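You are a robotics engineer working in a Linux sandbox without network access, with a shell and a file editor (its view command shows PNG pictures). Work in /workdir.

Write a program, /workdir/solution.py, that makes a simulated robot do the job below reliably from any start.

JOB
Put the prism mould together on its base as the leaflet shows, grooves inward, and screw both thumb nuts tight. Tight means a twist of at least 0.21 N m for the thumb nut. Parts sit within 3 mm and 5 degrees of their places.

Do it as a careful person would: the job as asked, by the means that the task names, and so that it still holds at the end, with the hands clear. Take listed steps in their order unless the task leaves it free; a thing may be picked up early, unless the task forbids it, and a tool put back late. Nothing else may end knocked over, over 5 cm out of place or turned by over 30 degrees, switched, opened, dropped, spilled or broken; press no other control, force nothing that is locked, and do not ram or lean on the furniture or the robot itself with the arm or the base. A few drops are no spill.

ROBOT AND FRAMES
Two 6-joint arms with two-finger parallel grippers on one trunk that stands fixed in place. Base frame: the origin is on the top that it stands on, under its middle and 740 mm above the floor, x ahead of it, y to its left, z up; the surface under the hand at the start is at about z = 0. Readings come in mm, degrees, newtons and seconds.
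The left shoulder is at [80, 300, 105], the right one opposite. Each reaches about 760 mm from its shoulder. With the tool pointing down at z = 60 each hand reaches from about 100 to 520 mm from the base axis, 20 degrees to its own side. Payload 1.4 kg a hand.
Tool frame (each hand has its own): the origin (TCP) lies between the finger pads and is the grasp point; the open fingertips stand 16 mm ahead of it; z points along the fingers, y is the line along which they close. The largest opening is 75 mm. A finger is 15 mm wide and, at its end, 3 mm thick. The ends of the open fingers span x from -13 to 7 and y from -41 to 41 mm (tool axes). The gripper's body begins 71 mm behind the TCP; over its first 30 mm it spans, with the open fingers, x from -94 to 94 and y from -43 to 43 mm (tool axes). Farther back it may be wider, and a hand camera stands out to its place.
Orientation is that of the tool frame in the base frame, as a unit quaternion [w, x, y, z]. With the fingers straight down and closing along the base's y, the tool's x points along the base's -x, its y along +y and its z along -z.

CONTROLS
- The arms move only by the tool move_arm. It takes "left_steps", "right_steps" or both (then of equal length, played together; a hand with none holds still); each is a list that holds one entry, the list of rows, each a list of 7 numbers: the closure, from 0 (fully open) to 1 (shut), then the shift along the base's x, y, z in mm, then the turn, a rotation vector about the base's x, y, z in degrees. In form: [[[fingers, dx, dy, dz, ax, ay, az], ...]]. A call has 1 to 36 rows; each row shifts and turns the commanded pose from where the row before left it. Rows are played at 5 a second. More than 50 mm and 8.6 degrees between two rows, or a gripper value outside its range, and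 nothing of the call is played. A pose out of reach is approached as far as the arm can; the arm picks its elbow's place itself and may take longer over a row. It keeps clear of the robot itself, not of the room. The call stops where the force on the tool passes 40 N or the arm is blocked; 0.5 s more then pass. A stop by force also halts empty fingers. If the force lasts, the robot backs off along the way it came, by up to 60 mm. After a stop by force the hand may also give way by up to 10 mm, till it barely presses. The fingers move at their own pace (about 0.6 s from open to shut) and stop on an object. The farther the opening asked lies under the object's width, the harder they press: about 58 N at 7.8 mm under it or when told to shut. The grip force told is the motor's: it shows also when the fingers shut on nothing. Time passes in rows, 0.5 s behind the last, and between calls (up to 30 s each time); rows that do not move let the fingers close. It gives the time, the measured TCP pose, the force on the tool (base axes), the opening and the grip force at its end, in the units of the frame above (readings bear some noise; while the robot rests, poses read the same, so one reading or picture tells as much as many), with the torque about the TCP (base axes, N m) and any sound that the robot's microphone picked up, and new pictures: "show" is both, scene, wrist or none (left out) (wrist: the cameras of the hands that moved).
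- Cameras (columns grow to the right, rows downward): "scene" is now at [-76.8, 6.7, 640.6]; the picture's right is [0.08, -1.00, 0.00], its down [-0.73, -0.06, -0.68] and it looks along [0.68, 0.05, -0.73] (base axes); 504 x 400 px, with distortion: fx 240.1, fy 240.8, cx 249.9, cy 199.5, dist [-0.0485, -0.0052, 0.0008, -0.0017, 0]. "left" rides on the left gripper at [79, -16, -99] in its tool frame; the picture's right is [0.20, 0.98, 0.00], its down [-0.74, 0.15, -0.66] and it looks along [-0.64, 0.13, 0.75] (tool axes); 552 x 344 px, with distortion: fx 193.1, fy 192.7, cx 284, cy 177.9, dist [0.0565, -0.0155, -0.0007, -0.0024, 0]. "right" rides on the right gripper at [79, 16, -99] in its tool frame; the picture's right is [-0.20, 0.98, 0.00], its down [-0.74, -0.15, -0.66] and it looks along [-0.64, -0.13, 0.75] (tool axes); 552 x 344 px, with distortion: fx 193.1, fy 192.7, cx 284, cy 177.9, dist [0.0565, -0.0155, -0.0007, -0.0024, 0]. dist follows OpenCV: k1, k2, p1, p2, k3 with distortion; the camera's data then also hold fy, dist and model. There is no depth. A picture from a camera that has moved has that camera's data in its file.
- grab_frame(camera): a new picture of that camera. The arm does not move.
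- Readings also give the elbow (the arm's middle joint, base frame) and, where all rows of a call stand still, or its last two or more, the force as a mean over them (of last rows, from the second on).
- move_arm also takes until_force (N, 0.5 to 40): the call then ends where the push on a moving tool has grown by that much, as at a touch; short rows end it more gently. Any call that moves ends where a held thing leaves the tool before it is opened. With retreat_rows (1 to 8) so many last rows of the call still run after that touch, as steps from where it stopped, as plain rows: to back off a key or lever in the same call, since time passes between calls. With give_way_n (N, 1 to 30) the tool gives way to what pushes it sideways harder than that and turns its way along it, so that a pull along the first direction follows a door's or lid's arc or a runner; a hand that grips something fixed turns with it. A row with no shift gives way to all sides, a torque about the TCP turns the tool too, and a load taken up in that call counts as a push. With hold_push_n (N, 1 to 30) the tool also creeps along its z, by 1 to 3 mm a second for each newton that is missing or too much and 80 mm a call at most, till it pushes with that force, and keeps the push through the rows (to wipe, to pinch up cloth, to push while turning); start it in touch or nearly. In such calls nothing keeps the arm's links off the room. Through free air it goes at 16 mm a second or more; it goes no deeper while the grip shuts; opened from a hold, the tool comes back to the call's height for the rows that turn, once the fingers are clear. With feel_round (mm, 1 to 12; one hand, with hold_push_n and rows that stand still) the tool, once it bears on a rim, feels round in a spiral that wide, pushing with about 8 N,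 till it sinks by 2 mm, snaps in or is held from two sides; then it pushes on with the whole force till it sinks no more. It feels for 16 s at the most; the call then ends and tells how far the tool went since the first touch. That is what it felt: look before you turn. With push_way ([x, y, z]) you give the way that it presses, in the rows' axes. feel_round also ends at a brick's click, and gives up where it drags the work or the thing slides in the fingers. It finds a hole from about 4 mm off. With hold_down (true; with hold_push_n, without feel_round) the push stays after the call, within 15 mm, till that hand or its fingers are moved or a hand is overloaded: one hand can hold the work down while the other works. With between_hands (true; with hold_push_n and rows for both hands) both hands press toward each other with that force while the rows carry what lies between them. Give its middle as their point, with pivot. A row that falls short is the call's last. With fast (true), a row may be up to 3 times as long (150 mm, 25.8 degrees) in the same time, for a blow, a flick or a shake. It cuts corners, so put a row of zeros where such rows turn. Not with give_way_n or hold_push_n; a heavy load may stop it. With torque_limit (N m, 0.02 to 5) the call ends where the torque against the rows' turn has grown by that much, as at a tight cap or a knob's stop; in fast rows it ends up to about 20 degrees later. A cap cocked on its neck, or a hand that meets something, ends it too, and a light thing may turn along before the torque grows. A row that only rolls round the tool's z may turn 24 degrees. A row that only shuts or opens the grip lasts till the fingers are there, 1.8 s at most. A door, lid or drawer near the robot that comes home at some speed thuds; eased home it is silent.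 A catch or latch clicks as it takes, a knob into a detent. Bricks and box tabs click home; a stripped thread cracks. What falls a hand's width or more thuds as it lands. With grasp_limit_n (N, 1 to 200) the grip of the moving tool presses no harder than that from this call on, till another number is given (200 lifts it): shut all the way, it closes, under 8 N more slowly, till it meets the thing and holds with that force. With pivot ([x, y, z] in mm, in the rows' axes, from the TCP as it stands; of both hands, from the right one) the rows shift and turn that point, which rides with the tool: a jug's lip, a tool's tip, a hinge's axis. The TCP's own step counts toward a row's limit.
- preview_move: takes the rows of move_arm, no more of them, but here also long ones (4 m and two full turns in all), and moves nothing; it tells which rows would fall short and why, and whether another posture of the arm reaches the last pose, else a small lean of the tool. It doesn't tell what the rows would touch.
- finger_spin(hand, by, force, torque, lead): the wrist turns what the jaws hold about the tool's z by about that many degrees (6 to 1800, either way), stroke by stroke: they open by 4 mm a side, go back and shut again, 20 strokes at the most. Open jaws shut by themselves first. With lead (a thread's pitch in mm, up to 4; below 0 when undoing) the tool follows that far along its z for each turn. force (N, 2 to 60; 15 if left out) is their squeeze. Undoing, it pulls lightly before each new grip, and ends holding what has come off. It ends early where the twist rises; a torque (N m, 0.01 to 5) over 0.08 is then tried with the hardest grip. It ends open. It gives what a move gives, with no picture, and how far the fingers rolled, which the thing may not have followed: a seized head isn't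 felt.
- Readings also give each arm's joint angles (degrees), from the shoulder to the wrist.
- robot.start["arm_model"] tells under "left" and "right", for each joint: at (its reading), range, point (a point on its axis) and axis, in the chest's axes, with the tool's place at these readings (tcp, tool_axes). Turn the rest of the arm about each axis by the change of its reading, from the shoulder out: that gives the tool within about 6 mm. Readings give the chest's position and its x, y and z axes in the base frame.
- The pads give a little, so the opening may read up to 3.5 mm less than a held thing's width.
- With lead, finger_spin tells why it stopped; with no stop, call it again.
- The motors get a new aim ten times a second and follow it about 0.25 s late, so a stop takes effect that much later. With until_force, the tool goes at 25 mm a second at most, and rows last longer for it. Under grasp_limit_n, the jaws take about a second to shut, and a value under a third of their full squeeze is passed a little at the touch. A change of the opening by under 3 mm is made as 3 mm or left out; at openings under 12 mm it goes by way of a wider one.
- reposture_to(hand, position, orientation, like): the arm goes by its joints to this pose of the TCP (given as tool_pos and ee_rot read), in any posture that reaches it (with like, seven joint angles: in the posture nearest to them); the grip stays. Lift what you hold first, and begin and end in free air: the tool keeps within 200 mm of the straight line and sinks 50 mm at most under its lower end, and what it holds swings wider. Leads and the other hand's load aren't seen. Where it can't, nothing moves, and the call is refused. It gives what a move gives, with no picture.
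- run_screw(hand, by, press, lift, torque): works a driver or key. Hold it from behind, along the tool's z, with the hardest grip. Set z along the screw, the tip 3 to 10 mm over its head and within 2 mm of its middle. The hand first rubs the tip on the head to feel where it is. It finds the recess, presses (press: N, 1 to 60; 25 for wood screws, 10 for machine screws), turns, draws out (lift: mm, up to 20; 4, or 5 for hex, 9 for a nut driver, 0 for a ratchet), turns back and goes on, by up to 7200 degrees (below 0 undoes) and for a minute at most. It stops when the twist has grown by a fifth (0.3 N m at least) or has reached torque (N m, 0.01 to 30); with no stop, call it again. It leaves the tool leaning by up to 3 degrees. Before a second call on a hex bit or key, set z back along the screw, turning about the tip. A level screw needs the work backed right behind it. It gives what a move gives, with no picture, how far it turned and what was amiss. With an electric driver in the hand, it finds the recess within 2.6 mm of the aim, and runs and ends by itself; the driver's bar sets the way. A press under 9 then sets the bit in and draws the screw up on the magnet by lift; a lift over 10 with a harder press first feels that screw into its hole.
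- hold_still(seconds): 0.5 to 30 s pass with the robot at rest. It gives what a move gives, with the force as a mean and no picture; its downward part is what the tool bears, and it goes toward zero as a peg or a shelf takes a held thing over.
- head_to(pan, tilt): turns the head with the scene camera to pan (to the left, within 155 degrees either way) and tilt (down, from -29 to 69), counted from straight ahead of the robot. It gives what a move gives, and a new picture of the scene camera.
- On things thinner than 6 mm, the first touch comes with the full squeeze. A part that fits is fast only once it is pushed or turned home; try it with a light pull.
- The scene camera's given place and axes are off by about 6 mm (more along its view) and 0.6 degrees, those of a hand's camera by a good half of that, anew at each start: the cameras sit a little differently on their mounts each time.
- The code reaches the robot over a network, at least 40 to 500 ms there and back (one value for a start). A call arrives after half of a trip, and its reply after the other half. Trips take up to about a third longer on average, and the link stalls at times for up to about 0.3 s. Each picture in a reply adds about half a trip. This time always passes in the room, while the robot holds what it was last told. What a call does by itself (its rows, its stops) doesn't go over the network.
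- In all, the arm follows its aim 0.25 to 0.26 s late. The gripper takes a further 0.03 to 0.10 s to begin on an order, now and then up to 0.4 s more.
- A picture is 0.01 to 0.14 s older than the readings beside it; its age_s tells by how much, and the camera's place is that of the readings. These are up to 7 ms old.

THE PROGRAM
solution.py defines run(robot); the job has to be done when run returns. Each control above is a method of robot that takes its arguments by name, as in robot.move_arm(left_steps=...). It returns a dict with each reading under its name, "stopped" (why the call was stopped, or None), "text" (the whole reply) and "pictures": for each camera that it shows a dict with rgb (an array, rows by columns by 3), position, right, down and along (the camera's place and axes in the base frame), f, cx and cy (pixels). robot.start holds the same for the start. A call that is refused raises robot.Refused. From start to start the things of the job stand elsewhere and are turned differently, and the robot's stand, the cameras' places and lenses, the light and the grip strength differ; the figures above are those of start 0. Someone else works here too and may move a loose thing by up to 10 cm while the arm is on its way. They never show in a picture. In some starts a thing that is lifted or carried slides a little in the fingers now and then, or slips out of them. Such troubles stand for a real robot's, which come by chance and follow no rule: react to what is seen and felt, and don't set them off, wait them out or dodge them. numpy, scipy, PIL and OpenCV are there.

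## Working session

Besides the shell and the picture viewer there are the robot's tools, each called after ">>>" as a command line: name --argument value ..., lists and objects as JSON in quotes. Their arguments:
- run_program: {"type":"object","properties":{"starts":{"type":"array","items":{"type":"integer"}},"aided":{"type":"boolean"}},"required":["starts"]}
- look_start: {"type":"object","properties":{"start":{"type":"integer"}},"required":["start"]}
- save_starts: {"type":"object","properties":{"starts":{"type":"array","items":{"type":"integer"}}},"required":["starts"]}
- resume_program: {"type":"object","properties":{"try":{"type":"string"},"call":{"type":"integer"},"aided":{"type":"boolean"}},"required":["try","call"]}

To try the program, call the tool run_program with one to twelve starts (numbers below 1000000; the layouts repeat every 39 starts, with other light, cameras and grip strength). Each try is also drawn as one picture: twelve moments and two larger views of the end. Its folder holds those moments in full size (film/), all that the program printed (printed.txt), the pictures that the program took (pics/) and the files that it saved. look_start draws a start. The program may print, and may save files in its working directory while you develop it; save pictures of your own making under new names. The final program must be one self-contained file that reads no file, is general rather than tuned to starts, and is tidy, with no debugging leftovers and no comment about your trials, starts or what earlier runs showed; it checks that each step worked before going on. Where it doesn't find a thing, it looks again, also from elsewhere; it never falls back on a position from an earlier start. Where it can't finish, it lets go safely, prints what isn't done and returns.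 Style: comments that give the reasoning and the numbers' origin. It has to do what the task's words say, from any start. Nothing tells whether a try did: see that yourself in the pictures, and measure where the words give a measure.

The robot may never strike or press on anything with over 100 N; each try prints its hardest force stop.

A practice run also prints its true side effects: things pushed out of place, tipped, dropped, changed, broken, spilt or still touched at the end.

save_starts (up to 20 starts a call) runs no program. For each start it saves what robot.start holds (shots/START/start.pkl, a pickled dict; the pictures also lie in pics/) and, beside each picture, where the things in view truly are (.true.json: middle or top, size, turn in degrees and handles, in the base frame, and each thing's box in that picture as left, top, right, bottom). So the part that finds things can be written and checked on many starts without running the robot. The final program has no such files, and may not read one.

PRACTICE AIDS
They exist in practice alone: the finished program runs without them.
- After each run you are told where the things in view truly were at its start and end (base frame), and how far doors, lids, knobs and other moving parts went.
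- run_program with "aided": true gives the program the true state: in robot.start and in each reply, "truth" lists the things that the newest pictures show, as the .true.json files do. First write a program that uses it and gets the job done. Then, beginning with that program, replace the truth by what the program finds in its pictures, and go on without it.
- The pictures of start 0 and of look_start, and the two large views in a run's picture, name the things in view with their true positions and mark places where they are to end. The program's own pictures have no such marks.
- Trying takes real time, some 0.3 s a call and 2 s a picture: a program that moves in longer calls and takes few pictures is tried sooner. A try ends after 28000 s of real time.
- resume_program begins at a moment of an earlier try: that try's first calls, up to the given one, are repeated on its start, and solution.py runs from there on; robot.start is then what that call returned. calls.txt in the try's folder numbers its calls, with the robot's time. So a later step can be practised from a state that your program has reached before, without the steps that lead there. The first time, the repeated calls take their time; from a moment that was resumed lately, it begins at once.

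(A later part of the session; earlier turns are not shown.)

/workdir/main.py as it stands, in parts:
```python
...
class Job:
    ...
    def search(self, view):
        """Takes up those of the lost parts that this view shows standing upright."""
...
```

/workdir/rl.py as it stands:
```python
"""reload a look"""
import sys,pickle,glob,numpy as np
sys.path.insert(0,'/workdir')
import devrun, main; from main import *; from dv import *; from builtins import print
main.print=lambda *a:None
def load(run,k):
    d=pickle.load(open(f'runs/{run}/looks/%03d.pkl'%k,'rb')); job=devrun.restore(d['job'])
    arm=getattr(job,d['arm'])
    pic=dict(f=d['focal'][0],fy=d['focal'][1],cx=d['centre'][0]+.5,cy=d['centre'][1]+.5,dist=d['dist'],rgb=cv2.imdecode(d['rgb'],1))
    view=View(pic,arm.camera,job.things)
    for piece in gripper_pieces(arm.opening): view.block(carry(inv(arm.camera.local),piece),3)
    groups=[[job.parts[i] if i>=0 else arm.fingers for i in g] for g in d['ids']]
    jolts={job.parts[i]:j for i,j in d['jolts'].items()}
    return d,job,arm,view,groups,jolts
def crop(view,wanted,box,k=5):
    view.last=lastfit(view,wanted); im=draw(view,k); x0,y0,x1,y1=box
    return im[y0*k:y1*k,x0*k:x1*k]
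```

View /workdir/runs/027_start27/film.png

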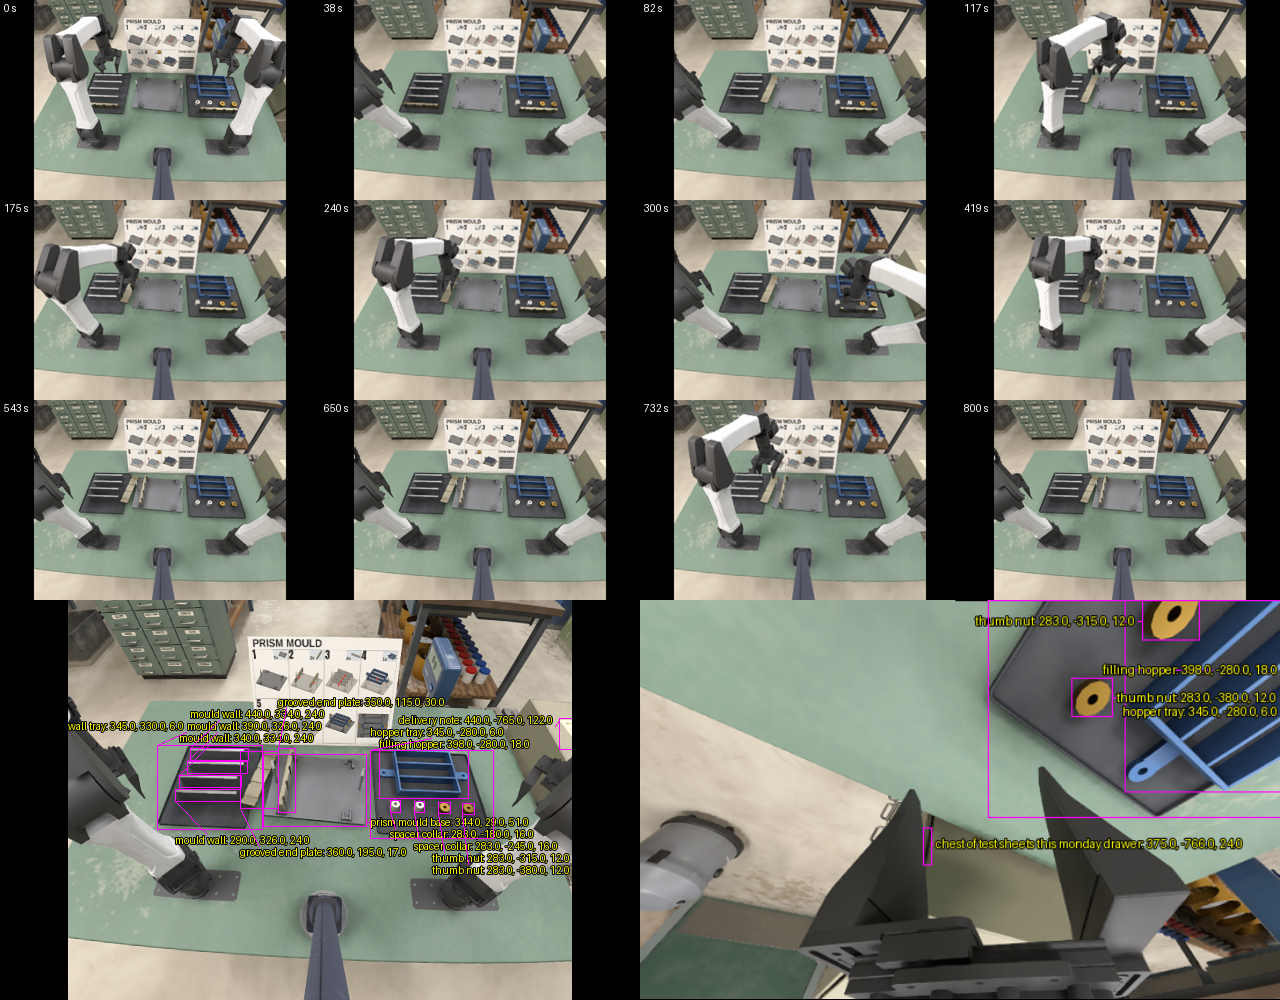

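```bash
cd /workdir; f(){ grep -n "STEP\|Trouble\|Not done\|HUNT\|set down\|STOP\|choose\|miss\|closed\|found fallen" runs/027_start$1/dev.txt | awk -F: -v a=$2 '$1>=a' | cut -c1-150 | head -$3; }; grep -n "STEP" runs/027_start29/dev.txt | tr '\n' ' '; echo; f 29 $(grep -n "STEP ('wall', -75" runs/027_start29/dev.txt | head -1 | cut -d: -f1) 45; echo; f 31 $(grep -n "STEP ('wall', -75" runs/027_start31/dev.txt | head -1 | cut -d: -f1) 70
```

```text
19:STEP ('plate', 1) 58:STEP ('plate', -1) 87:STEP ('wall', 75.0) 115:STEP ('wall', 75.0) 156:STEP ('wall', 25.0) 184:STEP ('wall', 25.0) 208:STEP ('wall', 25.0) 233:STEP ('wall', 25.0) 259:STEP ('wall', -25.0) 289:STEP ('wall', -25.0) 316:STEP ('wall', -75.0) 337:STEP ('wall', -75.0) 375:STEP ('wall', -75.0) 395:STEP ('wall', -75.0) 416:STEP ('wall', -75.0) 436:STEP ('wall', -75.0) 457:STEP ('wall', -75.0) 477:STEP ('wall', -75.0) 
316:STEP ('wall', -75.0)
317:choose left wall 22 22.04072336393058 0.3768146323084434
318:choose right wall 0 1093.7412341819565 0.20980872948481358
322:  grasp miss [  0.69  13.79 -26.36   3.14   1.96   0.01]
323:Trouble: the hand does not get round the wall
336:   HUNT 7 True [([345.0, 191.0, 31.0], 167.0, 3), ([352.0, 51.0, 30.0], 86.0, 0), ([402.0, 48.0, 30.0], 86.0, 0), ([302.0, 54.0, 30.0], 86.0, 0)]
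337:STEP ('wall', -75.0)
338:choose left wall 21 26.976449579111538 0.391172989933212
339:choose right wall 0 1093.7316666305649 0.2090754752454588
343:  grasp miss [-5.33  0.25 -0.55 -0.25  1.32 -0.09]
344:  closed 9.8 54.3
349:STOP left the held thing left the tool (forced) [0.03, -0.01, -0.03] [53.6, 11.3, 0.0, 97.9, 64.9, 84.6, -38.5]
350:Trouble: the held thing left the tool (forced)
362:   HUNT 8 True [([274.0, 64.0, 36.0], 87.0, 90), ([352.0, 51.0, 30.0], 86.0, 0), ([402.0, 48.0, 30.0], 86.0, 0), ([302.0, 54.0, 30.0], 86.0, 0)]
365:found fallen wall [556.75 167.06  50.54] -3.6 tilt [-0.72 -2.65]
366:   HUNT 9 True [([274.0, 64.0, 36.0], 87.0, 90), ([352.0, 51.0, 30.0], 86.0, 0), ([402.0, 48.0, 30.0], 86.0, 0), ([302.0, 54.0, 30.0], 86.0, 0)]
370:   HUNT 10 True [([274.0, 64.0, 36.0], 87.0, 90), ([352.0, 51.0, 30.0], 86.0, 0), ([402.0, 48.0, 30.0], 86.0, 0), ([302.0, 54.0, 30.0], 86.0, 0)]
373:found fallen wall [277.59  62.56  21.94] -96.8 tilt [5.05 2.93]
374:   HUNT 11 True [([274.0, 64.0, 36.0], 87.0, 90), ([352.0, 51.0, 30.0], 86.0, 0), ([402.0, 48.0, 30.0], 86.0, 0), ([302.0, 54.0, 30.0], 86.0, 0)]
375:STEP ('wall', -75.0)
376:choose left fallen wall 3 17.45590484674877 0.9007207924809593
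377:choose right fallen wall 6 29.234869583699084 0.8800512752582709
381:  grasp miss [  0.15   1.74 -10.84  -0.4    1.09   0.65]
382:Trouble: the hand does not get round the fallen wall
393:found fallen wall [276.69  62.97  23.49] -97.0 tilt [2.66 2.81]
394:   HUNT 12 True [([274.0, 64.0, 36.0], 87.0, 90), ([352.0, 51.0, 30.0], 86.0, 0), ([402.0, 48.0, 30.0], 86.0, 0), ([302.0, 54.0, 30.0], 86.0, 0)]
395:STEP ('wall', -75.0)
396:choose left fallen wall 0 14.820825229452256 0.90098808863367
397:choose right fallen wall 6 16.437012671401465 0.8803076144476207
402:  grasp miss [ -1.79  -1.54 -15.82  -0.65   1.83   0.94]
403:Trouble: the hand does not get round the fallen wall
414:found fallen wall [276.53  62.67  24.19] -97.9 tilt [-0.33  2.9 ]
415:   HUNT 13 True [([274.0, 64.0, 36.0], 87.0, 90), ([352.0, 51.0, 30.0], 86.0, 0), ([402.0, 48.0, 30.0], 86.0, 0), ([302.0, 54.0, 30.0], 86.0, 0)]
416:STEP ('wall', -75.0)
417:choose left fallen wall 0 15.214248409119831 0.9011264606164261
418:choose right fallen wall 10 11.463217439129 0.8805597371243747
422:  grasp miss [ -6.01  -2.93 -21.68  -1.5    2.38   0.13]
423:Trouble: the hand does not get round the fallen wall
434:found fallen wall [277.3   62.39  21.99] -97.8 tilt [0.56 3.4 ]
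435:   HUNT 14 True [([274.0, 64.0, 36.0], 87.0, 90), ([352.0, 51.0, 30.0], 86.0, 0), ([402.0, 48.0, 30.0], 86.0, 0), ([302.0, 54.0, 30.0], 86.0, 0)]
436:STEP ('wall', -75.0)
437:choose left fallen wall 0 21.277213397518224 0.9006665155711542
438:choose right fallen wall 6 24.624380913260882 0.8808049384253204
443:  grasp miss [ 5.07  2.5  -7.54  1.54 -1.8   0.29]
444:Trouble: the hand does not get round the fallen wall

347:STEP ('wall', -75.0)
348:choose left fallen wall 6 1093.1673857744847 0.8758828381633015
349:choose right fallen wall 0 0.6746427289640036 0.86412111707
354:  grasp miss [-0.25  0.19  0.19 -0.12 -1.1   0.25]
355:  closed 9.8 50.5
356:Trouble: the fingers closed to 10 mm on the fallen wall
368:   HUNT 7 False [([344.0, 51.0, 30.0], 87.0, 0), ([229.0, -273.0, 24.0], 90.0, 0), ([394.0, 48.0, 30.0], 87.0, 0), ([294.0, 53.0, 30.0], 87.0, 0)]
372:   HUNT 8 True [([344.0, 51.0, 30.0], 87.0, 0), ([229.0, -273.0, 24.0], 90.0, 0), ([394.0, 48.0, 30.0], 87.0, 0), ([294.0, 53.0, 30.0], 87.0, 0)]
373:STEP ('wall', -75.0)
374:choose left wall 5 0.18684436807108384 0.46246949861669107
375:choose right wall 25 3.7068956734217218 0.27027250520397106
380:Trouble: the wall is not where it was expected
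392:   HUNT 9 False [([344.0, 51.0, 30.0], 87.0, 0), ([229.0, -273.0, 24.0], 90.0, 0), ([394.0, 48.0, 30.0], 87.0, 0), ([294.0, 53.0, 30.0], 87.0, 0)]
396:   HUNT 10 True [([344.0, 51.0, 30.0], 87.0, 0), ([229.0, -273.0, 24.0], 90.0, 0), ([394.0, 48.0, 30.0], 87.0, 0), ([294.0, 53.0, 30.0], 87.0, 0)]
400:   HUNT 11 True [([344.0, 51.0, 30.0], 87.0, 0), ([229.0, -273.0, 24.0], 90.0, 0), ([394.0, 48.0, 30.0], 87.0, 0), ([294.0, 53.0, 30.0], 87.0, 0)]
403:   HUNT 12 True [([344.0, 51.0, 30.0], 87.0, 0), ([229.0, -273.0, 24.0], 90.0, 0), ([394.0, 48.0, 30.0], 87.0, 0), ([294.0, 53.0, 30.0], 87.0, 0)]
404:STEP ('wall', -75.0)
405:choose left wall 0 1093.4960278047015 0.4092193011816036
406:choose right wall 1 1093.8024277255236 0.26068429725498327
407:Trouble: no hand can take the wall
419:   HUNT 13 False [([344.0, 51.0, 30.0], 87.0, 0), ([229.0, -273.0, 24.0], 90.0, 0), ([394.0, 48.0, 30.0], 87.0, 0), ([294.0, 53.0, 30.0], 87.0, 0)
423:   HUNT 14 True [([344.0, 51.0, 30.0], 87.0, 0), ([229.0, -273.0, 24.0], 90.0, 0), ([394.0, 48.0, 30.0], 87.0, 0), ([294.0, 53.0, 30.0], 87.0, 0)]
424:STEP ('wall', -75.0)
425:choose left wall 20 101.16118202049267 0.4901844298411925
426:choose right wall 1 0.7564424553283083 0.2612969128551389
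430:  grasp miss [-0.32 -0.02 -0.35 -0.65  0.08  0.26]
431:  closed 9.8 50.8
435:STOP right the held thing left the tool (forced) [-0.01, -0.03, 0.0] [64.3, 32.7, 0.0, 60.6, 83.3, 90.8, -25.9]
436:Trouble: the held thing left the tool (forced)
447:found fallen wall [285.35 185.47  83.36] -0.4 tilt [0.28 0.04]
448:   HUNT 15 True [([344.0, 51.0, 30.0], 87.0, 0), ([266.0, 25.0, 55.0], 89.0, 18), ([394.0, 48.0, 30.0], 87.0, 0), ([294.0, 53.0, 30.0], 87.0, 0)]
452:   HUNT 16 True [([344.0, 51.0, 30.0], 87.0, 0), ([266.0, 25.0, 55.0], 89.0, 18), ([394.0, 48.0, 30.0], 87.0, 0), ([294.0, 53.0, 30.0], 87.0, 0)]
455:found fallen wall [435.5  -61.28  57.67] -97.7 tilt [-4.77  1.72]
456:   HUNT 17 True [([344.0, 51.0, 30.0], 87.0, 0), ([266.0, 25.0, 55.0], 89.0, 18), ([394.0, 48.0, 30.0], 87.0, 0), ([294.0, 53.0, 30.0], 87.0, 0)]
459:found fallen wall [301.72 170.33  11.73] -3.1 tilt [ 9.35 -4.38]
460:   HUNT 18 True [([344.0, 51.0, 30.0], 87.0, 0), ([266.0, 25.0, 55.0], 89.0, 18), ([394.0, 48.0, 30.0], 87.0, 0), ([294.0, 53.0, 30.0], 87.0, 0)]
463:found fallen wall [306.73 158.19  51.17] -1.4 tilt [ 0.45 -2.9 ]
464:   HUNT 19 True [([344.0, 51.0, 30.0], 87.0, 0), ([266.0, 25.0, 55.0], 89.0, 18), ([394.0, 48.0, 30.0], 87.0, 0), ([294.0, 53.0, 30.0], 87.0, 0)]
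465:STEP ('wall', -75.0)
466:choose left fallen wall 1 3.4554645723422417 0.9242123888612817
467:choose right fallen wall 6 1094.1648530894345 0.9367120037927599
472:  grasp miss [ 0.3  -0.34 -0.05  0.62  0.23  0.19]
473:  closed 0.0 39.4
474:Trouble: the fingers closed to 0 mm on the fallen wall
485:found fallen wall [315.93 179.79 -20.28] -0.1 tilt [-0.08 -0.59]
486:   HUNT 20 True [([344.0, 51.0, 30.0], 87.0, 0), ([266.0, 25.0, 55.0], 89.0, 18), ([394.0, 48.0, 30.0], 87.0, 0), ([294.0, 53.0, 30.0], 87.0, 0)]
487:STEP ('wall', -75.0)
488:choose left fallen wall 2 59.25967313388317 0.9244059425770704
489:choose right fallen wall 6 1094.1830162631654 0.9366017622240976
490:Trouble: no hand can take the fallen wall
501:found fallen wall [237.76  76.19  80.38] -90.1 tilt [-6.21 -0.55]
502:   HUNT 21 True [([344.0, 51.0, 30.0], 87.0, 0), ([266.0, 25.0, 55.0], 89.0, 18), ([394.0, 48.0, 30.0], 87.0, 0), ([294.0, 53.0, 30.0], 87.0, 0)]
505:   HUNT 22 False [([344.0, 51.0, 30.0], 87.0, 0), ([266.0, 25.0, 55.0], 89.0, 18), ([394.0, 48.0, 30.0], 87.0, 0), ([294.0, 53.0, 30.0], 87.0, 0)]
508:found fallen wall [310.74 158.68  55.94] -1.3 tilt [ 3.33 -3.42]
509:   HUNT 23 True [([344.0, 51.0, 30.0], 87.0, 0), ([266.0, 25.0, 55.0], 89.0, 18), ([394.0, 48.0, 30.0], 87.0, 0), ([294.0, 53.0, 30.0], 87.0, 0)]
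510:STEP ('wall', -75.0)
511:choose left fallen wall 0 1.7699565327557196 0.9245358626255344
512:choose right fallen wall 6 1094.1735430243966 0.9366420354010142
518:  grasp miss [-0.06  0.44 -0.07  0.2   0.11 -0.06]
519:  closed 0.0 39.2
520:Trouble: the fingers closed to 0 mm on the fallen wall
532:   HUNT 24 True [([344.0, 51.0, 30.0], 87.0, 0), ([266.0, 25.0, 55.0], 89.0, 18), ([394.0, 48.0, 30.0], 87.0, 0), ([294.0, 53.0, 30.0], 87.0, 0)]
535:found fallen wall [ 467.3  -122.87   36.8 ] -93.9 tilt [-4.17 -1.99]
536:   HUNT 25 True [([344.0, 51.0, 30.0], 87.0, 0), ([266.0, 25.0, 55.0], 89.0, 18), ([394.0, 48.0, 30.0], 87.0, 0), ([294.0, 53.0, 30.0], 87.0, 0)]
539:found fallen wall [ 371.92 -167.     31.89] 180.0 tilt [-0.53  2.36]
540:   HUNT 26 True [([344.0, 51.0, 30.0], 87.0, 0), ([266.0, 25.0, 55.0], 89.0, 18), ([394.0, 48.0, 30.0], 87.0, 0), ([294.0, 53.0, 30.0], 87.0, 0)]
544:   HUNT 27 True [([344.0, 51.0, 30.0], 87.0, 0), ([266.0, 25.0, 55.0], 89.0, 18), ([394.0, 48.0, 30.0], 87.0, 0), ([294.0, 53.0, 30.0], 87.0, 0)]
547:found fallen wall [315.71 157.05  36.65] -1.0 tilt [ 2.01 -1.49]
548:   HUNT 28 True [([344.0, 51.0, 30.0], 87.0, 0), ([266.0, 25.0, 55.0], 89.0, 18), ([394.0, 48.0, 30.0], 87.0, 0), ([294.0, 53.0, 30.0], 87.0, 0)]
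551:   HUNT 29 False [([344.0, 51.0, 30.0], 87.0, 0), ([266.0, 25.0, 55.0], 89.0, 18), ([394.0, 48.0, 30.0], 87.0, 0), ([294.0, 53.0, 30.0], 87.0, 0)]
```

```bash
cd /workdir; grep -n "def merit" -A12 src/*.py | cut -d- -f3- | head -20; cat > t47.py <<'E'
from rl import *
import re,sys
for run in sys.argv[1:]:
  for f in sorted(glob.glob(f'runs/{run}_start*/dev.txt')):
    L=open(f).read().split('\n'); out=[]
    for i,l in enumerate(L):
        m=re.match(r'hunt (\w+) ([\d.]+) (.*)',l)
        if not m: continue
        j=next(j for j in range(i,len(L)) if 'HUNT' in L[j]); n=int(L[j].split()[1]); tr=eval(L[j][L[j].index('['):])
        fo=[x for x in L[i:j] if x.startswith('found')]
        if fo:
            p=np.array(re.search(r'\[(.*?)\]',fo[0]).group(1).split(),float)
            t=min(tr,key=lambda t:norm(np.array(t[0][:2])-p[:2])); e=norm(np.array(t[0][:2])-p[:2])
            out.append(f"{n}:{m[3].replace('fallen ','f.')} {float(m[2]):.0f} z{p[2]:.0f} "+('OK' if e<10 else 'BAD')+(f"(t{t[2]},z{t[0][2]:.0f})" if e<10 else ''))
        else: out.append(f"{n}:{m[1][0]}-{float(m[2]):.0f}")
    print(f[5:16],' | '.join(out))
E
python t47.py 027
```

```text
src/c_vision.py:149:def merit(fit):
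    """How well a fit shows that the thing is there at all. True fits match 75 to 90 % of the edges, chance up to 70."""
    surplus = (fit.trust - 0.5).sum()
    return surplus if len(fit.trust) >= 25 and (fit.trust.mean() > 0.72 or surplus > 50) else 0.0


class View:
    """One picture, with the camera that took it and the things that may be in it."""

    def __init__(self, picture, camera, things):
        self.camera, self.things, self.belief = camera, things, camera.belief
        self.focal = np.array([picture['f'], picture['fy']])
        self.centre = np.array([picture['cx'], picture['cy']]) - 0.5    # pixel centres are integers here
027_start20 1:plate 104 z44 OK(t0,z64) | 2:w-0 | 3:wall 32 z9 OK(t0,z24) | 4:plate 65 z18 OK(t3,z35) | 5:w-55 | 6:w-71 | 7:w-58
027_start23 1:p-91 | 2:p-91 | 3:collar 14 z8 OK(t0,z16) | 4:collar 14 z8 OK(t0,z16) | 5:w-72 | 6:c-19 | 7:c-19
027_start25 1:supine plate 94 z14 OK(t92,z19) | 2:p-104 | 3:wall 66 z4 OK(t0,z24) | 4:f.wall 28 z9 OK(t90,z9) | 5:w-56 | 6:f.wall 23 z3 OK(t90,z9) | 7:w-62 | 8:p-103 | 9:wall 64 z3 OK(t0,z24) | 10:f.wall 49 z8 OK(t90,z9) | 11:f.wall 59 z8 OK(t90,z9) | 12:f.wall 53 z7 OK(t90,z9) | 13:f.wall 61 z5 OK(t90,z9) | 14:w-80 | 15:f.wall 32 z12 OK(t77,z13) | 16:w-56 | 17:f.wall 55 z8 OK(t90,z9)
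027_start27 1:p-0 | 2:p-0 | 3:p-0 | 4:supine plate 45 z10 OK(t88,z17) | 5:p-73 | 6:supine plate 65 z13 OK(t88,z17) | 7:supine plate 66 z14 OK(t88,z17) | 8:supine plate 69 z12 OK(t88,z17) | 9:supine plate 67 z13 OK(t88,z17) | 10:supine plate 67 z13 OK(t88,z17) | 11:supine plate 63 z13 OK(t88,z17) | 12:supine plate 67 z13 OK(t88,z17) | 13:supine plate 64 z13 OK(t88,z17) | 14:supine plate 66 z13 OK(t88,z17)
027_start29 1:w-53 | 2:wall 43 z7 OK(t3,z31) | 3:wall 42 z12 OK(t3,z31) | 4:wall 42 z4 OK(t3,z31) | 5:w-68 | 6:wall 42 z6 OK(t3,z31) | 7:wall 42 z11 OK(t3,z31) | 8:wall 35 z20 BAD | 9:f.wall 18 z51 BAD | 10:wall 26 z-24 BAD | 11:f.wall 41 z22 OK(t90,z36) | 12:f.wall 38 z23 OK(t90,z36) | 13:f.wall 37 z24 OK(t90,z36) | 14:f.wall 32 z22 OK(t90,z36) | 15:f.wall 37 z25 OK(t90,z36) | 16:f.wall 38 z42 OK(t90,z36)
027_start31 1:w-66 | 2:w-58 | 3:f.wall 57 z10 OK(t98,z14) | 4:w-56 | 5:w-0 | 6:f.wall 34 z2 BAD | 7:w-0 | 8:wall 43 z31 BAD | 9:w-0 | 10:wall 22 z25 BAD | 11:wall 38 z72 BAD | 12:w-40 | 13:w-0 | 14:wall 41 z9 OK(t0,z24) | 15:f.wall 23 z83 BAD | 16:wall 43 z55 BAD | 17:f.wall 11 z58 BAD | 18:f.wall 10 z12 BAD | 19:f.wall 20 z51 BAD | 20:f.wall 12 z-20 BAD | 21:f.wall 20 z80 BAD | 22:w-0 | 23:f.wall 20 z56 BAD | 24:wall 33 z46 OK(t18,z55) | 25:f.wall 13 z37 BAD | 26:f.wall 35 z32 BAD | 27:wall 35 z-19 BAD | 28:f.wall 20 z37 BAD | 29:w-0 | 30:wall 23 z36 BAD | 31:w-53
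027_start32 1:f.wall 57 z14 OK(t103,z13) | 2:w-49 | 3:f.wall 49 z1 BAD | 4:w-62 | 5:w-66 | 6:w-70
027_start33 1:hopper 206 z51 OK(t0,z64) | 2:c-19 | 3:collar 18 z13 OK(t180,z22) | 4:collar 18 z10 OK(t180,z22) | 5:collar 17 z12 OK(t180,z22) | 6:collar 18 z11 OK(t180,z22) | 7:c-19 | 8:n-0 | 9:f.nut 19 z-6 OK(t90,z13) | 10:f.nut 21 z18 OK(t90,z13) | 11:f.nut 15 z-1 OK(t90,z13)
027_start34 1:hopper 263 z39 OK(t15,z52) | 2:c-0 | 3:c-0 | 4:c-0 | 5:c-0 | 6:c-0 | 7:c-0 | 8:c-0 | 9:c-0 | 10:c-0 | 11:c-0 | 12:c-0 | 13:c-0 | 14:c-0 | 15:c-0 | 16:c-0 | 17:c-0 | 18:c-0 | 19:c-0 | 20:c-0 | 21:c-0 | 22:c-0 | 23:c-0 | 24:c-0 | 25:c-0 | 26:c-0 | 27:c-0 | 28:c-0 | 29:c-0 | 30:c-0 | 31:c-0 | 32:c-0 | 33:c-0 | 34:c-0 | 35:c-0 | 36:c-0 | 37:c-0 | 38:c-0 | 39:c-0 | 40:c-0 | 41:c-0 | 42:c-0 | 43:c-0 | 44:c-0 | 45:c-0 | 46:c-0 | 47:c-0 | 48:c-0 | 49:c-0 | 50:c-0 | 51:c-0 | 52:c-0 | 53:c-0 | 54:c-0 | 55:c-0 | 56:c-0 | 57:c-0 | 58:c-0 | 59:c-0 | 60:c-0 | 61:c-0 | 62:c-0 | 63:c-0 | 64:c-0 | 65:c-0 | 66:c-0 | 67:c-0 | 68:f.collar 9 z20 BAD | 69:c-0 | 70:c-0 | 71:c-0
027_start36 1:w-72 | 2:h-296 | 3:collar 17 z11 OK(t0,z22) | 4:collar 16 z10 OK(t0,z22) | 5:collar 16 z11 OK(t0,z22) | 6:collar 16 z11 OK(t0,z22) | 7:collar 15 z10 OK(t0,z22) | 8:collar 15 z9 OK(t0,z22) | 9:collar 16 z10 OK(t0,z22) | 10:collar 16 z10 OK(t0,z22) | 11:collar 15 z10 OK(t0,z22) | 12:collar 16 z11 OK(t0,z22)
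```

```bash
cd /workdir; cat src/c_vision.py
```

```text
# ---------------------------------------------------------------------------- the filter

class Belief:
    """Mean and covariance of everything that is not known exactly."""

    def __init__(self):
        self.x, self.P = np.zeros(0), np.zeros((0, 0))

    def add(self, sigmas):
        n, k = len(self.x), len(sigmas)
        self.x, self.P = np.r_[self.x, np.zeros(k)], np.pad(self.P, (0, k))
        self.loosen(slice(n, n + k), sigmas)
        return slice(n, n + k)

    def loosen(self, slot, sigmas, keep=1.0):
        """Keeps that share of what is known about `slot` and adds new doubt."""
        self.x[slot] *= keep
        self.P[slot, :] *= keep
        self.P[:, slot] *= keep
        self.P[slot, slot] += np.diag(np.square(sigmas))

    def posterior(self, H, weight, value):
        """Mean and covariance if H @ (x - self.x) were measured as `value`."""
        HW = H.T * weight
        P = np.linalg.solve(np.eye(len(self.x)) + self.P @ (HW @ H), self.P)
        return self.x + P @ (HW @ value), (P + P.T) / 2


class Thing:
    """A part or camera with an uncertain pose in its parent: the world (None), a hand or the base."""

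    def __init__(self, belief, kind, anchor, sigmas, parent=None, shape=None):
        self.belief, self.kind, self.anchor, self.parent = belief, kind, anchor, parent
        self.own_shape = shape
        self.slot = belief.add(sigmas)
        self.match, self.marks = 0.0, 0     # how well and with how many points the last picture showed it

    def frame(self, x):
        """Its pose in the world for state x, and how that moves with x (as a twist at the origin)."""
        above, G = self.parent.frame(x) if self.parent else (np.eye(4), np.zeros((6, len(x))))
        T = above @ nudge(self.anchor, x[self.slot])
        G[:, self.slot] += twist_map(T[:3, 3], above[:3, :3])
        return T, G

    @property
    def pose(self):
        return self.frame(self.belief.x)[0]

    @property
    def shape(self):
        return self.own_shape or SHAPES[self.kind]

    @property
    def enough(self):
        """The share of its edges that a picture must show. Less will do in a hand, which feels that it is there."""
        return 0.3 if isinstance(self.parent, Arm) else 0.45

    @property
    def local(self):
        return nudge(self.anchor, self.belief.x[self.slot])

    def put(self, anchor, sigmas, parent=None):
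        """Forgets the old pose for a new one."""
        self.anchor, self.parent = anchor, parent
        self.belief.loosen(self.slot, sigmas, keep=0)

    def hand_over(self, parent, sigmas):
        """Lets it ride with a new parent from here on, keeping what is known of their relation."""
        b = self.belief
        T, G = self.frame(b.x)
        above, G_above = parent.frame(b.x) if parent else (np.eye(4), 0)
        F = np.eye(len(b.x))
        F[self.slot] = inv(twist_map(T[:3, 3], above[:3, :3])) @ (G - G_above)
        b.P, b.x[self.slot] = F @ b.P @ F.T, 0
        self.anchor, self.parent = inv(above) @ T, parent
        b.loosen(self.slot, sigmas)

    def loosen_along(self, way):
        """Adds doubt of one sigma along that vector, in its parent's axes."""
        step = np.r_[way, 0, 0, 0]
        self.belief.P[self.slot, self.slot] += np.outer(step, step)

    def constrain(self, local, sigmas):
        """Tells the filter that contact holds it at this pose in its parent, to within `sigmas`."""
        b = self.belief
        b.x, b.P = b.posterior(np.eye(len(b.x))[self.slot], np.power(sigmas, -2.0), step_between(self.local, local))


# ---------------------------------------------------------------------------- matching edges

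def hidden_by(boxes, eye, points):
    """Which points lie behind one of the boxes (shrunk a little, so that their own edges show)."""
    rays = points - eye
    rays = 1 / np.where(np.abs(rays) < 1e-9, 1e-9, rays)[:, None]
    t0, t1 = (boxes[:, 0] + 0.45 - eye) * rays, (boxes[:, 1] - 0.45 - eye) * rays
    enter, leave = np.minimum(t0, t1).max(2), np.maximum(t0, t1).min(2)
    return ((enter < leave) & (enter < 1) & (leave > 0)).any(1)


def channels_of(rgb):
    r, g, b = cv2.split(cv2.GaussianBlur(rgb.astype(np.float32), (0, 0), 0.5))
    return np.dstack([(r + g + b) / 3, 2 * g - r - b, b - r])


def edge_strength(gradient, change, other=0.35):
    """The expected change counts in full; any other change counts less, since light varies."""
    size = norm(gradient, axis=-1)
    return np.where(change.any(-1), np.maximum((gradient * change).sum(-1), other * size), size)


class EdgeMaps(dict):
    """By (sector, *change): a map, 0 to 1, of the edges whose normal points into that sixteenth of the circle."""

    def __init__(self, channels, blocked, other=0.35):
        smooth = cv2.GaussianBlur(channels, (0, 0), 0.8)
        self.du, self.dv, self.blocked = cv2.Sobel(smooth, -1, 1, 0) / 4, cv2.Sobel(smooth, -1, 0, 1) / 4, blocked
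        self.other = other

    def __missing__(self, key):
        sector, *change = key
        c, s = np.float32([np.cos(sector * np.pi / 8), np.sin(sector * np.pi / 8)])
        across, along = c * self.du + s * self.dv, c * self.dv - s * self.du
        clear = np.maximum(edge_strength(across, np.float32(change), self.other) - norm(along, axis=2), 0)
        self[key] = cv2.dilate(clear ** 2 / (clear ** 2 + 50) * (self.blocked == 0), np.ones((3, 3)))
        return self[key]


def sectors(normals):
    return np.round(np.arctan2(normals[:, 1], normals[:, 0]) / (np.pi / 8)).astype(int) % 16


class Marks:
    """The edge points that a picture should show: owner, edge, world point, pixel, normal, change."""

    def __init__(self, **columns):
        self.__dict__.update(columns)

    def __len__(self):
        return len(self.owner)

    def only(self, which):
        return Marks(**{name: column[which] for name, column in vars(self).items()})


Fit = namedtuple('Fit', 'x P marks trust score')


def merit(fit):
    """How well a fit shows that the thing is there at all. True fits match 75 to 90 % of the edges, chance up to 70."""
    surplus = (fit.trust - 0.5).sum()
    return surplus if len(fit.trust) >= 25 and (fit.trust.mean() > 0.72 or surplus > 50) else 0.0


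class View:
    """One picture, with the camera that took it and the things that may be in it."""

    def __init__(self, picture, camera, things):
        self.camera, self.things, self.belief = camera, things, camera.belief
        self.focal = np.array([picture['f'], picture['fy']])
        self.centre = np.array([picture['cx'], picture['cy']]) - 0.5    # pixel centres are integers here
        self.dist = picture['dist']
        self.rgb = picture['rgb']
        self.channels = channels_of(self.rgb)
        self.blocked = np.zeros(self.rgb.shape[:2], np.uint8)
        self.maps = EdgeMaps(self.channels, self.blocked)

    def project(self, points):
        """Pixels of points in camera axes; those far outside the lens model land off the picture."""
        depth = np.maximum(points[..., 2], 1e-3)
        x, y = points[..., 0] / depth, points[..., 1] / depth
        k1, k2, p1, p2, _ = self.dist
        r = np.minimum(x * x + y * y, 3.6)
        gain = 1 + r * (k1 + r * k2)
        u, v = x * gain + 2 * p1 * x * y + p2 * (r + 2 * x * x), y * gain + p1 * (r + 2 * y * y) + 2 * p2 * x * y
        return np.clip(np.stack([u, v], -1), -20, 20) * self.focal + self.centre

    def block(self, points, margin):
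        """Leaves out the part of the picture that a convex piece (in camera axes) covers."""
        outline = cv2.convexHull(self.project(points).round().astype(np.int32))
        cv2.fillConvexPoly(self.blocked, outline, 1)
        cv2.polylines(self.blocked, [outline], True, 1, 2 * margin + 1)

    def free(self, pixels):
        height, width = self.blocked.shape
        u, v = np.moveaxis(pixels.round().astype(int), -1, 0)
        inside = (u > 3) & (u < width - 4) & (v > 4) & (v < height - 4)
        return inside & (self.blocked[v.clip(0, height - 1), u.clip(0, width - 1)] == 0)

    def marks(self, wanted, x, spacing=3.0):
        """The visible edge points of the wanted things for state x, about `spacing` pixels apart."""
        eye = self.camera.frame(x)[0]
        poses = {thing: thing.frame(x)[0] for thing in {*self.things, *wanted}}
        columns = []
        for i, thing in enumerate(wanted):
            s, T = thing.shape, inv(eye) @ poses[thing]
            sight = inv(T)[:3, 3] - s.point
            side = np.cross(s.along, sight)
            side /= norm(side, axis=1, keepdims=True) + 1e-9
            level = np.cross(side, s.along) / norm(s.along, axis=1, keepdims=True)
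            sine = np.minimum(np.abs(s.radius) / ((sight * level).sum(1) + 1e-9), 0.99)[:, None]
            point = s.point + s.radius[:, None] * side * np.sqrt(1 - sine ** 2) + np.abs(s.radius)[:, None] * sine * level
            pixel = self.project(carry(T, point))
            along = self.project(carry(T, point + s.along)) - pixel
            length = norm(along, axis=1) + 1e-9
            normal = along[:, ::-1] * (-1, 1) / length[:, None]
            normal[((self.project(carry(T, point + 0.1 * s.inward)) - pixel) * normal).sum(1) < 0] *= -1
            keep = ~s.face.any(1) | ((s.face * sight).sum(1) > 0.05 * norm(sight, axis=1))
            keep &= np.arange(len(pixel)) * 0.618 % 1 < length / spacing      # thins them out evenly
            if thing.kind != 'fingers':
                keep &= self.free(pixel)
            # Edges against the floor have shadows and mirror images beside them.
            slack = np.hypot(0.2, (s.slack + 0.25 * ~s.change.any(1) * (s.radius == 0)) * self.focal[0] / norm(sight, axis=1))
            columns.append([c[keep] for c in (np.full(len(pixel), i), s.edge + 1000 * i,
                                              carry(poses[thing], point), pixel, normal, s.change, slack)])
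        m = Marks(**dict(zip(('owner', 'edge', 'point', 'pixel', 'normal', 'change', 'slack'),
                             map(np.concatenate, zip(*columns)))))
        for thing in self.things:
            back = inv(poses[thing])
            m = m.only(~hidden_by(thing.shape.boxes, carry(back, eye[:3, 3]), carry(back, m.point)))
        return m

    def slopes(self, wanted, m, x):
        """How far each mark moves along its normal, in pixels, per unit of the state."""
        eye, G_eye = self.camera.frame(x)
        g = np.stack([((self.project(carry(inv(eye), m.point + 0.01 * e)) - m.pixel) * m.normal).sum(1) / 0.01
                      for e in np.eye(3)], 1)
        rows, H = np.c_[g, np.cross(m.point, g) * RAD], np.zeros((len(m), len(x)))
        for i, thing in enumerate(wanted):
            H[m.owner == i] = rows[m.owner == i] @ (thing.frame(x)[1] - G_eye)
        return H

    def edges(self, m, reach):
        """Offsets and strengths of the four clearest edges along each mark's normal."""
        offsets = np.arange(-reach - 1.5, reach + 1.6, 0.5)
        profile = 0
        for k in (-1, 0, 1):
            at = m.pixel[:, None] + offsets[:, None] * m.normal[:, None] + k * (m.normal[:, None, ::-1] * (-1, 1))
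            profile += cv2.remap(self.channels, at.astype(np.float32), None, cv2.INTER_CUBIC,
                                 borderMode=cv2.BORDER_REPLICATE) / 3
        g = edge_strength((profile[:, 4:] + profile[:, 3:-1] - profile[:, 1:-3] - profile[:, :-4]) / 3,
                          m.change[:, None])
        before, here, after = g[:, :-2], g[:, 1:-1], g[:, 2:]
        peak = np.where((here > before) & (here >= after) & (here > 2), here, 0)
        where = offsets[3:-3] + np.clip(0.25 * (before - after) / np.minimum(before - 2 * here + after, -1e-6), -1, 1)
        best = np.argsort(-peak, 1)[:, :4]
        return np.take_along_axis(where, best, 1), np.take_along_axis(peak, best, 1)

    def fit(self, wanted, x, reaches):
        """Pulls the things' edges onto the picture's, from ever closer, starting at state x."""
        b = self.belief
        expected = len(self.marks(wanted, b.x))
        for reach in reaches:
            m = self.marks(wanted, x)
            if not len(m):
                return Fit(b.x, b.P, m, np.zeros(0), 0.0)
            H, start, each = self.slopes(wanted, m, x), x, np.arange(len(m))
            offset, strength = self.edges(m, reach)
            merit = strength ** 2 / (strength ** 2 + 25) * (strength / (strength.max(1, keepdims=True) + 1e-6)) ** 0.7
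            for width in (reach / 2, reach / 3, reach / 3.5):
                score = merit * np.exp(-0.5 * ((offset - (H @ (x - start))[:, None]) / width) ** 2)
                pick = score.argmax(1)
                trust = score[each, pick] / (score[each, pick] + 0.1)
                # A point is good to 0.3 px, but a whole edge can be off by its slack, however long it is.
                weight = trust / (0.3 ** 2 + m.slack ** 2 * np.bincount(m.edge, trust)[m.edge]) / max(1, width) ** 2
                value = offset[each, pick] + H @ (start - b.x)
                x, P = b.posterior(H, weight, value)
        moved = H @ (x - b.x)
        surprise = moved * weight @ (value - moved)     # the squared distance from the belief, in its sigmas
        # A state gains nothing by bringing more edges into sight.
        return Fit(x, P, m, trust, (trust - 0.3).mean() * min(len(m), expected) - 0.25 * surprise)

    def guesses(self, group, count):
        """States to start a fit from: the best of a grid over what is most in doubt. Also that doubt in pixels."""
        b = self.belief
        m = self.marks(group, b.x)
        m = m.only(slice(None, None, 1 + len(m) // 250))
        if len(m) < 8:
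            return [b.x], 0.0
        values, vectors = np.linalg.eigh(b.P)
        root = vectors * np.sqrt(np.maximum(values, 0))
        slopes = self.slopes(group, m, b.x) @ root
        ways = np.linalg.svd(slopes, full_matrices=False)[2][:4]
        # Sliding along a bar moves only a few marks, so the spread is taken from those that move most.
        spread = np.percentile(np.abs(slopes @ ways.T), 92, axis=0) + 1e-6
        if spread.max() < 1.2:
            return [b.x], spread.max()
        pitch = 2.0
        while np.prod(2 * (3 * spread // pitch) + 1) > 12000:
            pitch *= 1.15
        grid = np.array(list(itertools.product(*(np.arange(-n, n + 1) for n in 3 * spread // pitch))))
        grid = grid[norm(grid * pitch / spread, axis=1) < 3.6]
        steps = grid * pitch / spread @ ways @ root.T

        eye, G_eye = self.camera.frame(b.x)
        pivot = m.point.mean(0)
        move = steps @ (inv(twist_map(pivot)) @ (group[0].frame(b.x)[1] - G_eye)).T
        moved = (m.point - pivot) @ turn(move[:, 3:]).transpose(0, 2, 1) + pivot + move[:, None, :3]
        u, v = np.moveaxis(self.project(carry(inv(eye), moved)).round().astype(int), -1, 0)
        u, v = u.clip(0, self.rgb.shape[1] - 1), v.clip(0, self.rgb.shape[0] - 1)
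        sector = sectors(m.normal)
        groups, group = np.unique(np.c_[np.where(m.change.any(1), sector, sector % 8), m.change], axis=0, return_inverse=True)
        score = np.zeros(len(steps))
        for k, key in enumerate(groups):
            near = cv2.GaussianBlur(self.maps[tuple(key)], (0, 0), 0.7 * pitch)
            score += near[v[:, group.ravel() == k], u[:, group.ravel() == k]].sum(1)
        chosen = []
        for _ in range(count):
            chosen.append(score.argmax())
            score[np.abs(grid - grid[chosen[-1]]).max(1) < 2.5] = -1
        return [b.x + steps[k] for k in dict.fromkeys(chosen)], spread.max()

    def best_fit(self, group):
        starts, doubt = self.guesses(group, 5)
        reaches = (8, 5, 3, 2) if doubt > 12 else (5, 3, 2) if doubt > 1.2 else (3, 2)
        best = max((self.fit(group, x, reaches) for x in starts), key=lambda fit: fit.score)
        while doubt > 1.2:      # edges that were out of reach at first may be caught from there
            again = self.fit(group, best.x, reaches)
            if again.score < best.score + 2:
                break
            best = again
        return best

    def face(self, thing):
        """Turns a thing end for end if it fits the picture better that way; gives whether it did."""
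        anchor = thing.anchor
        score = self.best_fit([thing]).score
        thing.anchor = anchor @ upright(yaw=180)
        other = self.best_fit([thing]).score
        print('      face', round(score, 1), round(other, 1))
        if other <= score:
            thing.anchor = anchor
        return other > score

    def correct(self, groups, jolts=()):
        """Corrects the belief by the groups of things whose edges are found; gives the things in these.

        A group moves with its first thing. `jolts` tells, for such things as may have been pushed or
        have slid, by how much that might be.
        """
        b, found = self.belief, []
        x, P = b.x.copy(), b.P.copy()
        # Which edge is which gets settled group by group, best seen first; then all count together.
        for group in sorted(groups, key=lambda g: -len(self.marks(g, x)) * (1 + 3 * (g[0].kind == 'base'))):
            first = group[0]
            fit, jolt = self.best_fit(group), np.zeros(6)
            if first in jolts:
                calm = b.P.copy()
                b.loosen(first.slot, jolts[first])
                other, b.P = self.best_fit(group), calm
                if other.score > fit.score + 3 + 0.02 * len(fit.marks):
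                    print('      jolt', first.kind, other.x[first.slot] - b.x[first.slot], round(fit.score, 1), round(other.score, 1))
                    fit, jolt = other, jolts[first]
            for i, thing in enumerate(group):
                trust = fit.trust[fit.marks.owner == i]
                thing.marks, thing.match = len(trust), trust.sum() / max(len(trust), 1)
            if len(fit.marks) >= 12 and fit.trust.mean() > (0.45 if first.kind == 'fingers' else first.enough):
                found += group
                b.x, b.P = fit.x.copy(), fit.P.copy()
                P[first.slot, first.slot] += np.diag(np.square(jolt))
        start, b.x, b.P = b.x, x, P
        if found:
            b.x, b.P = self.fit(found, start, (2.5, 2))[:2]
        return found
```

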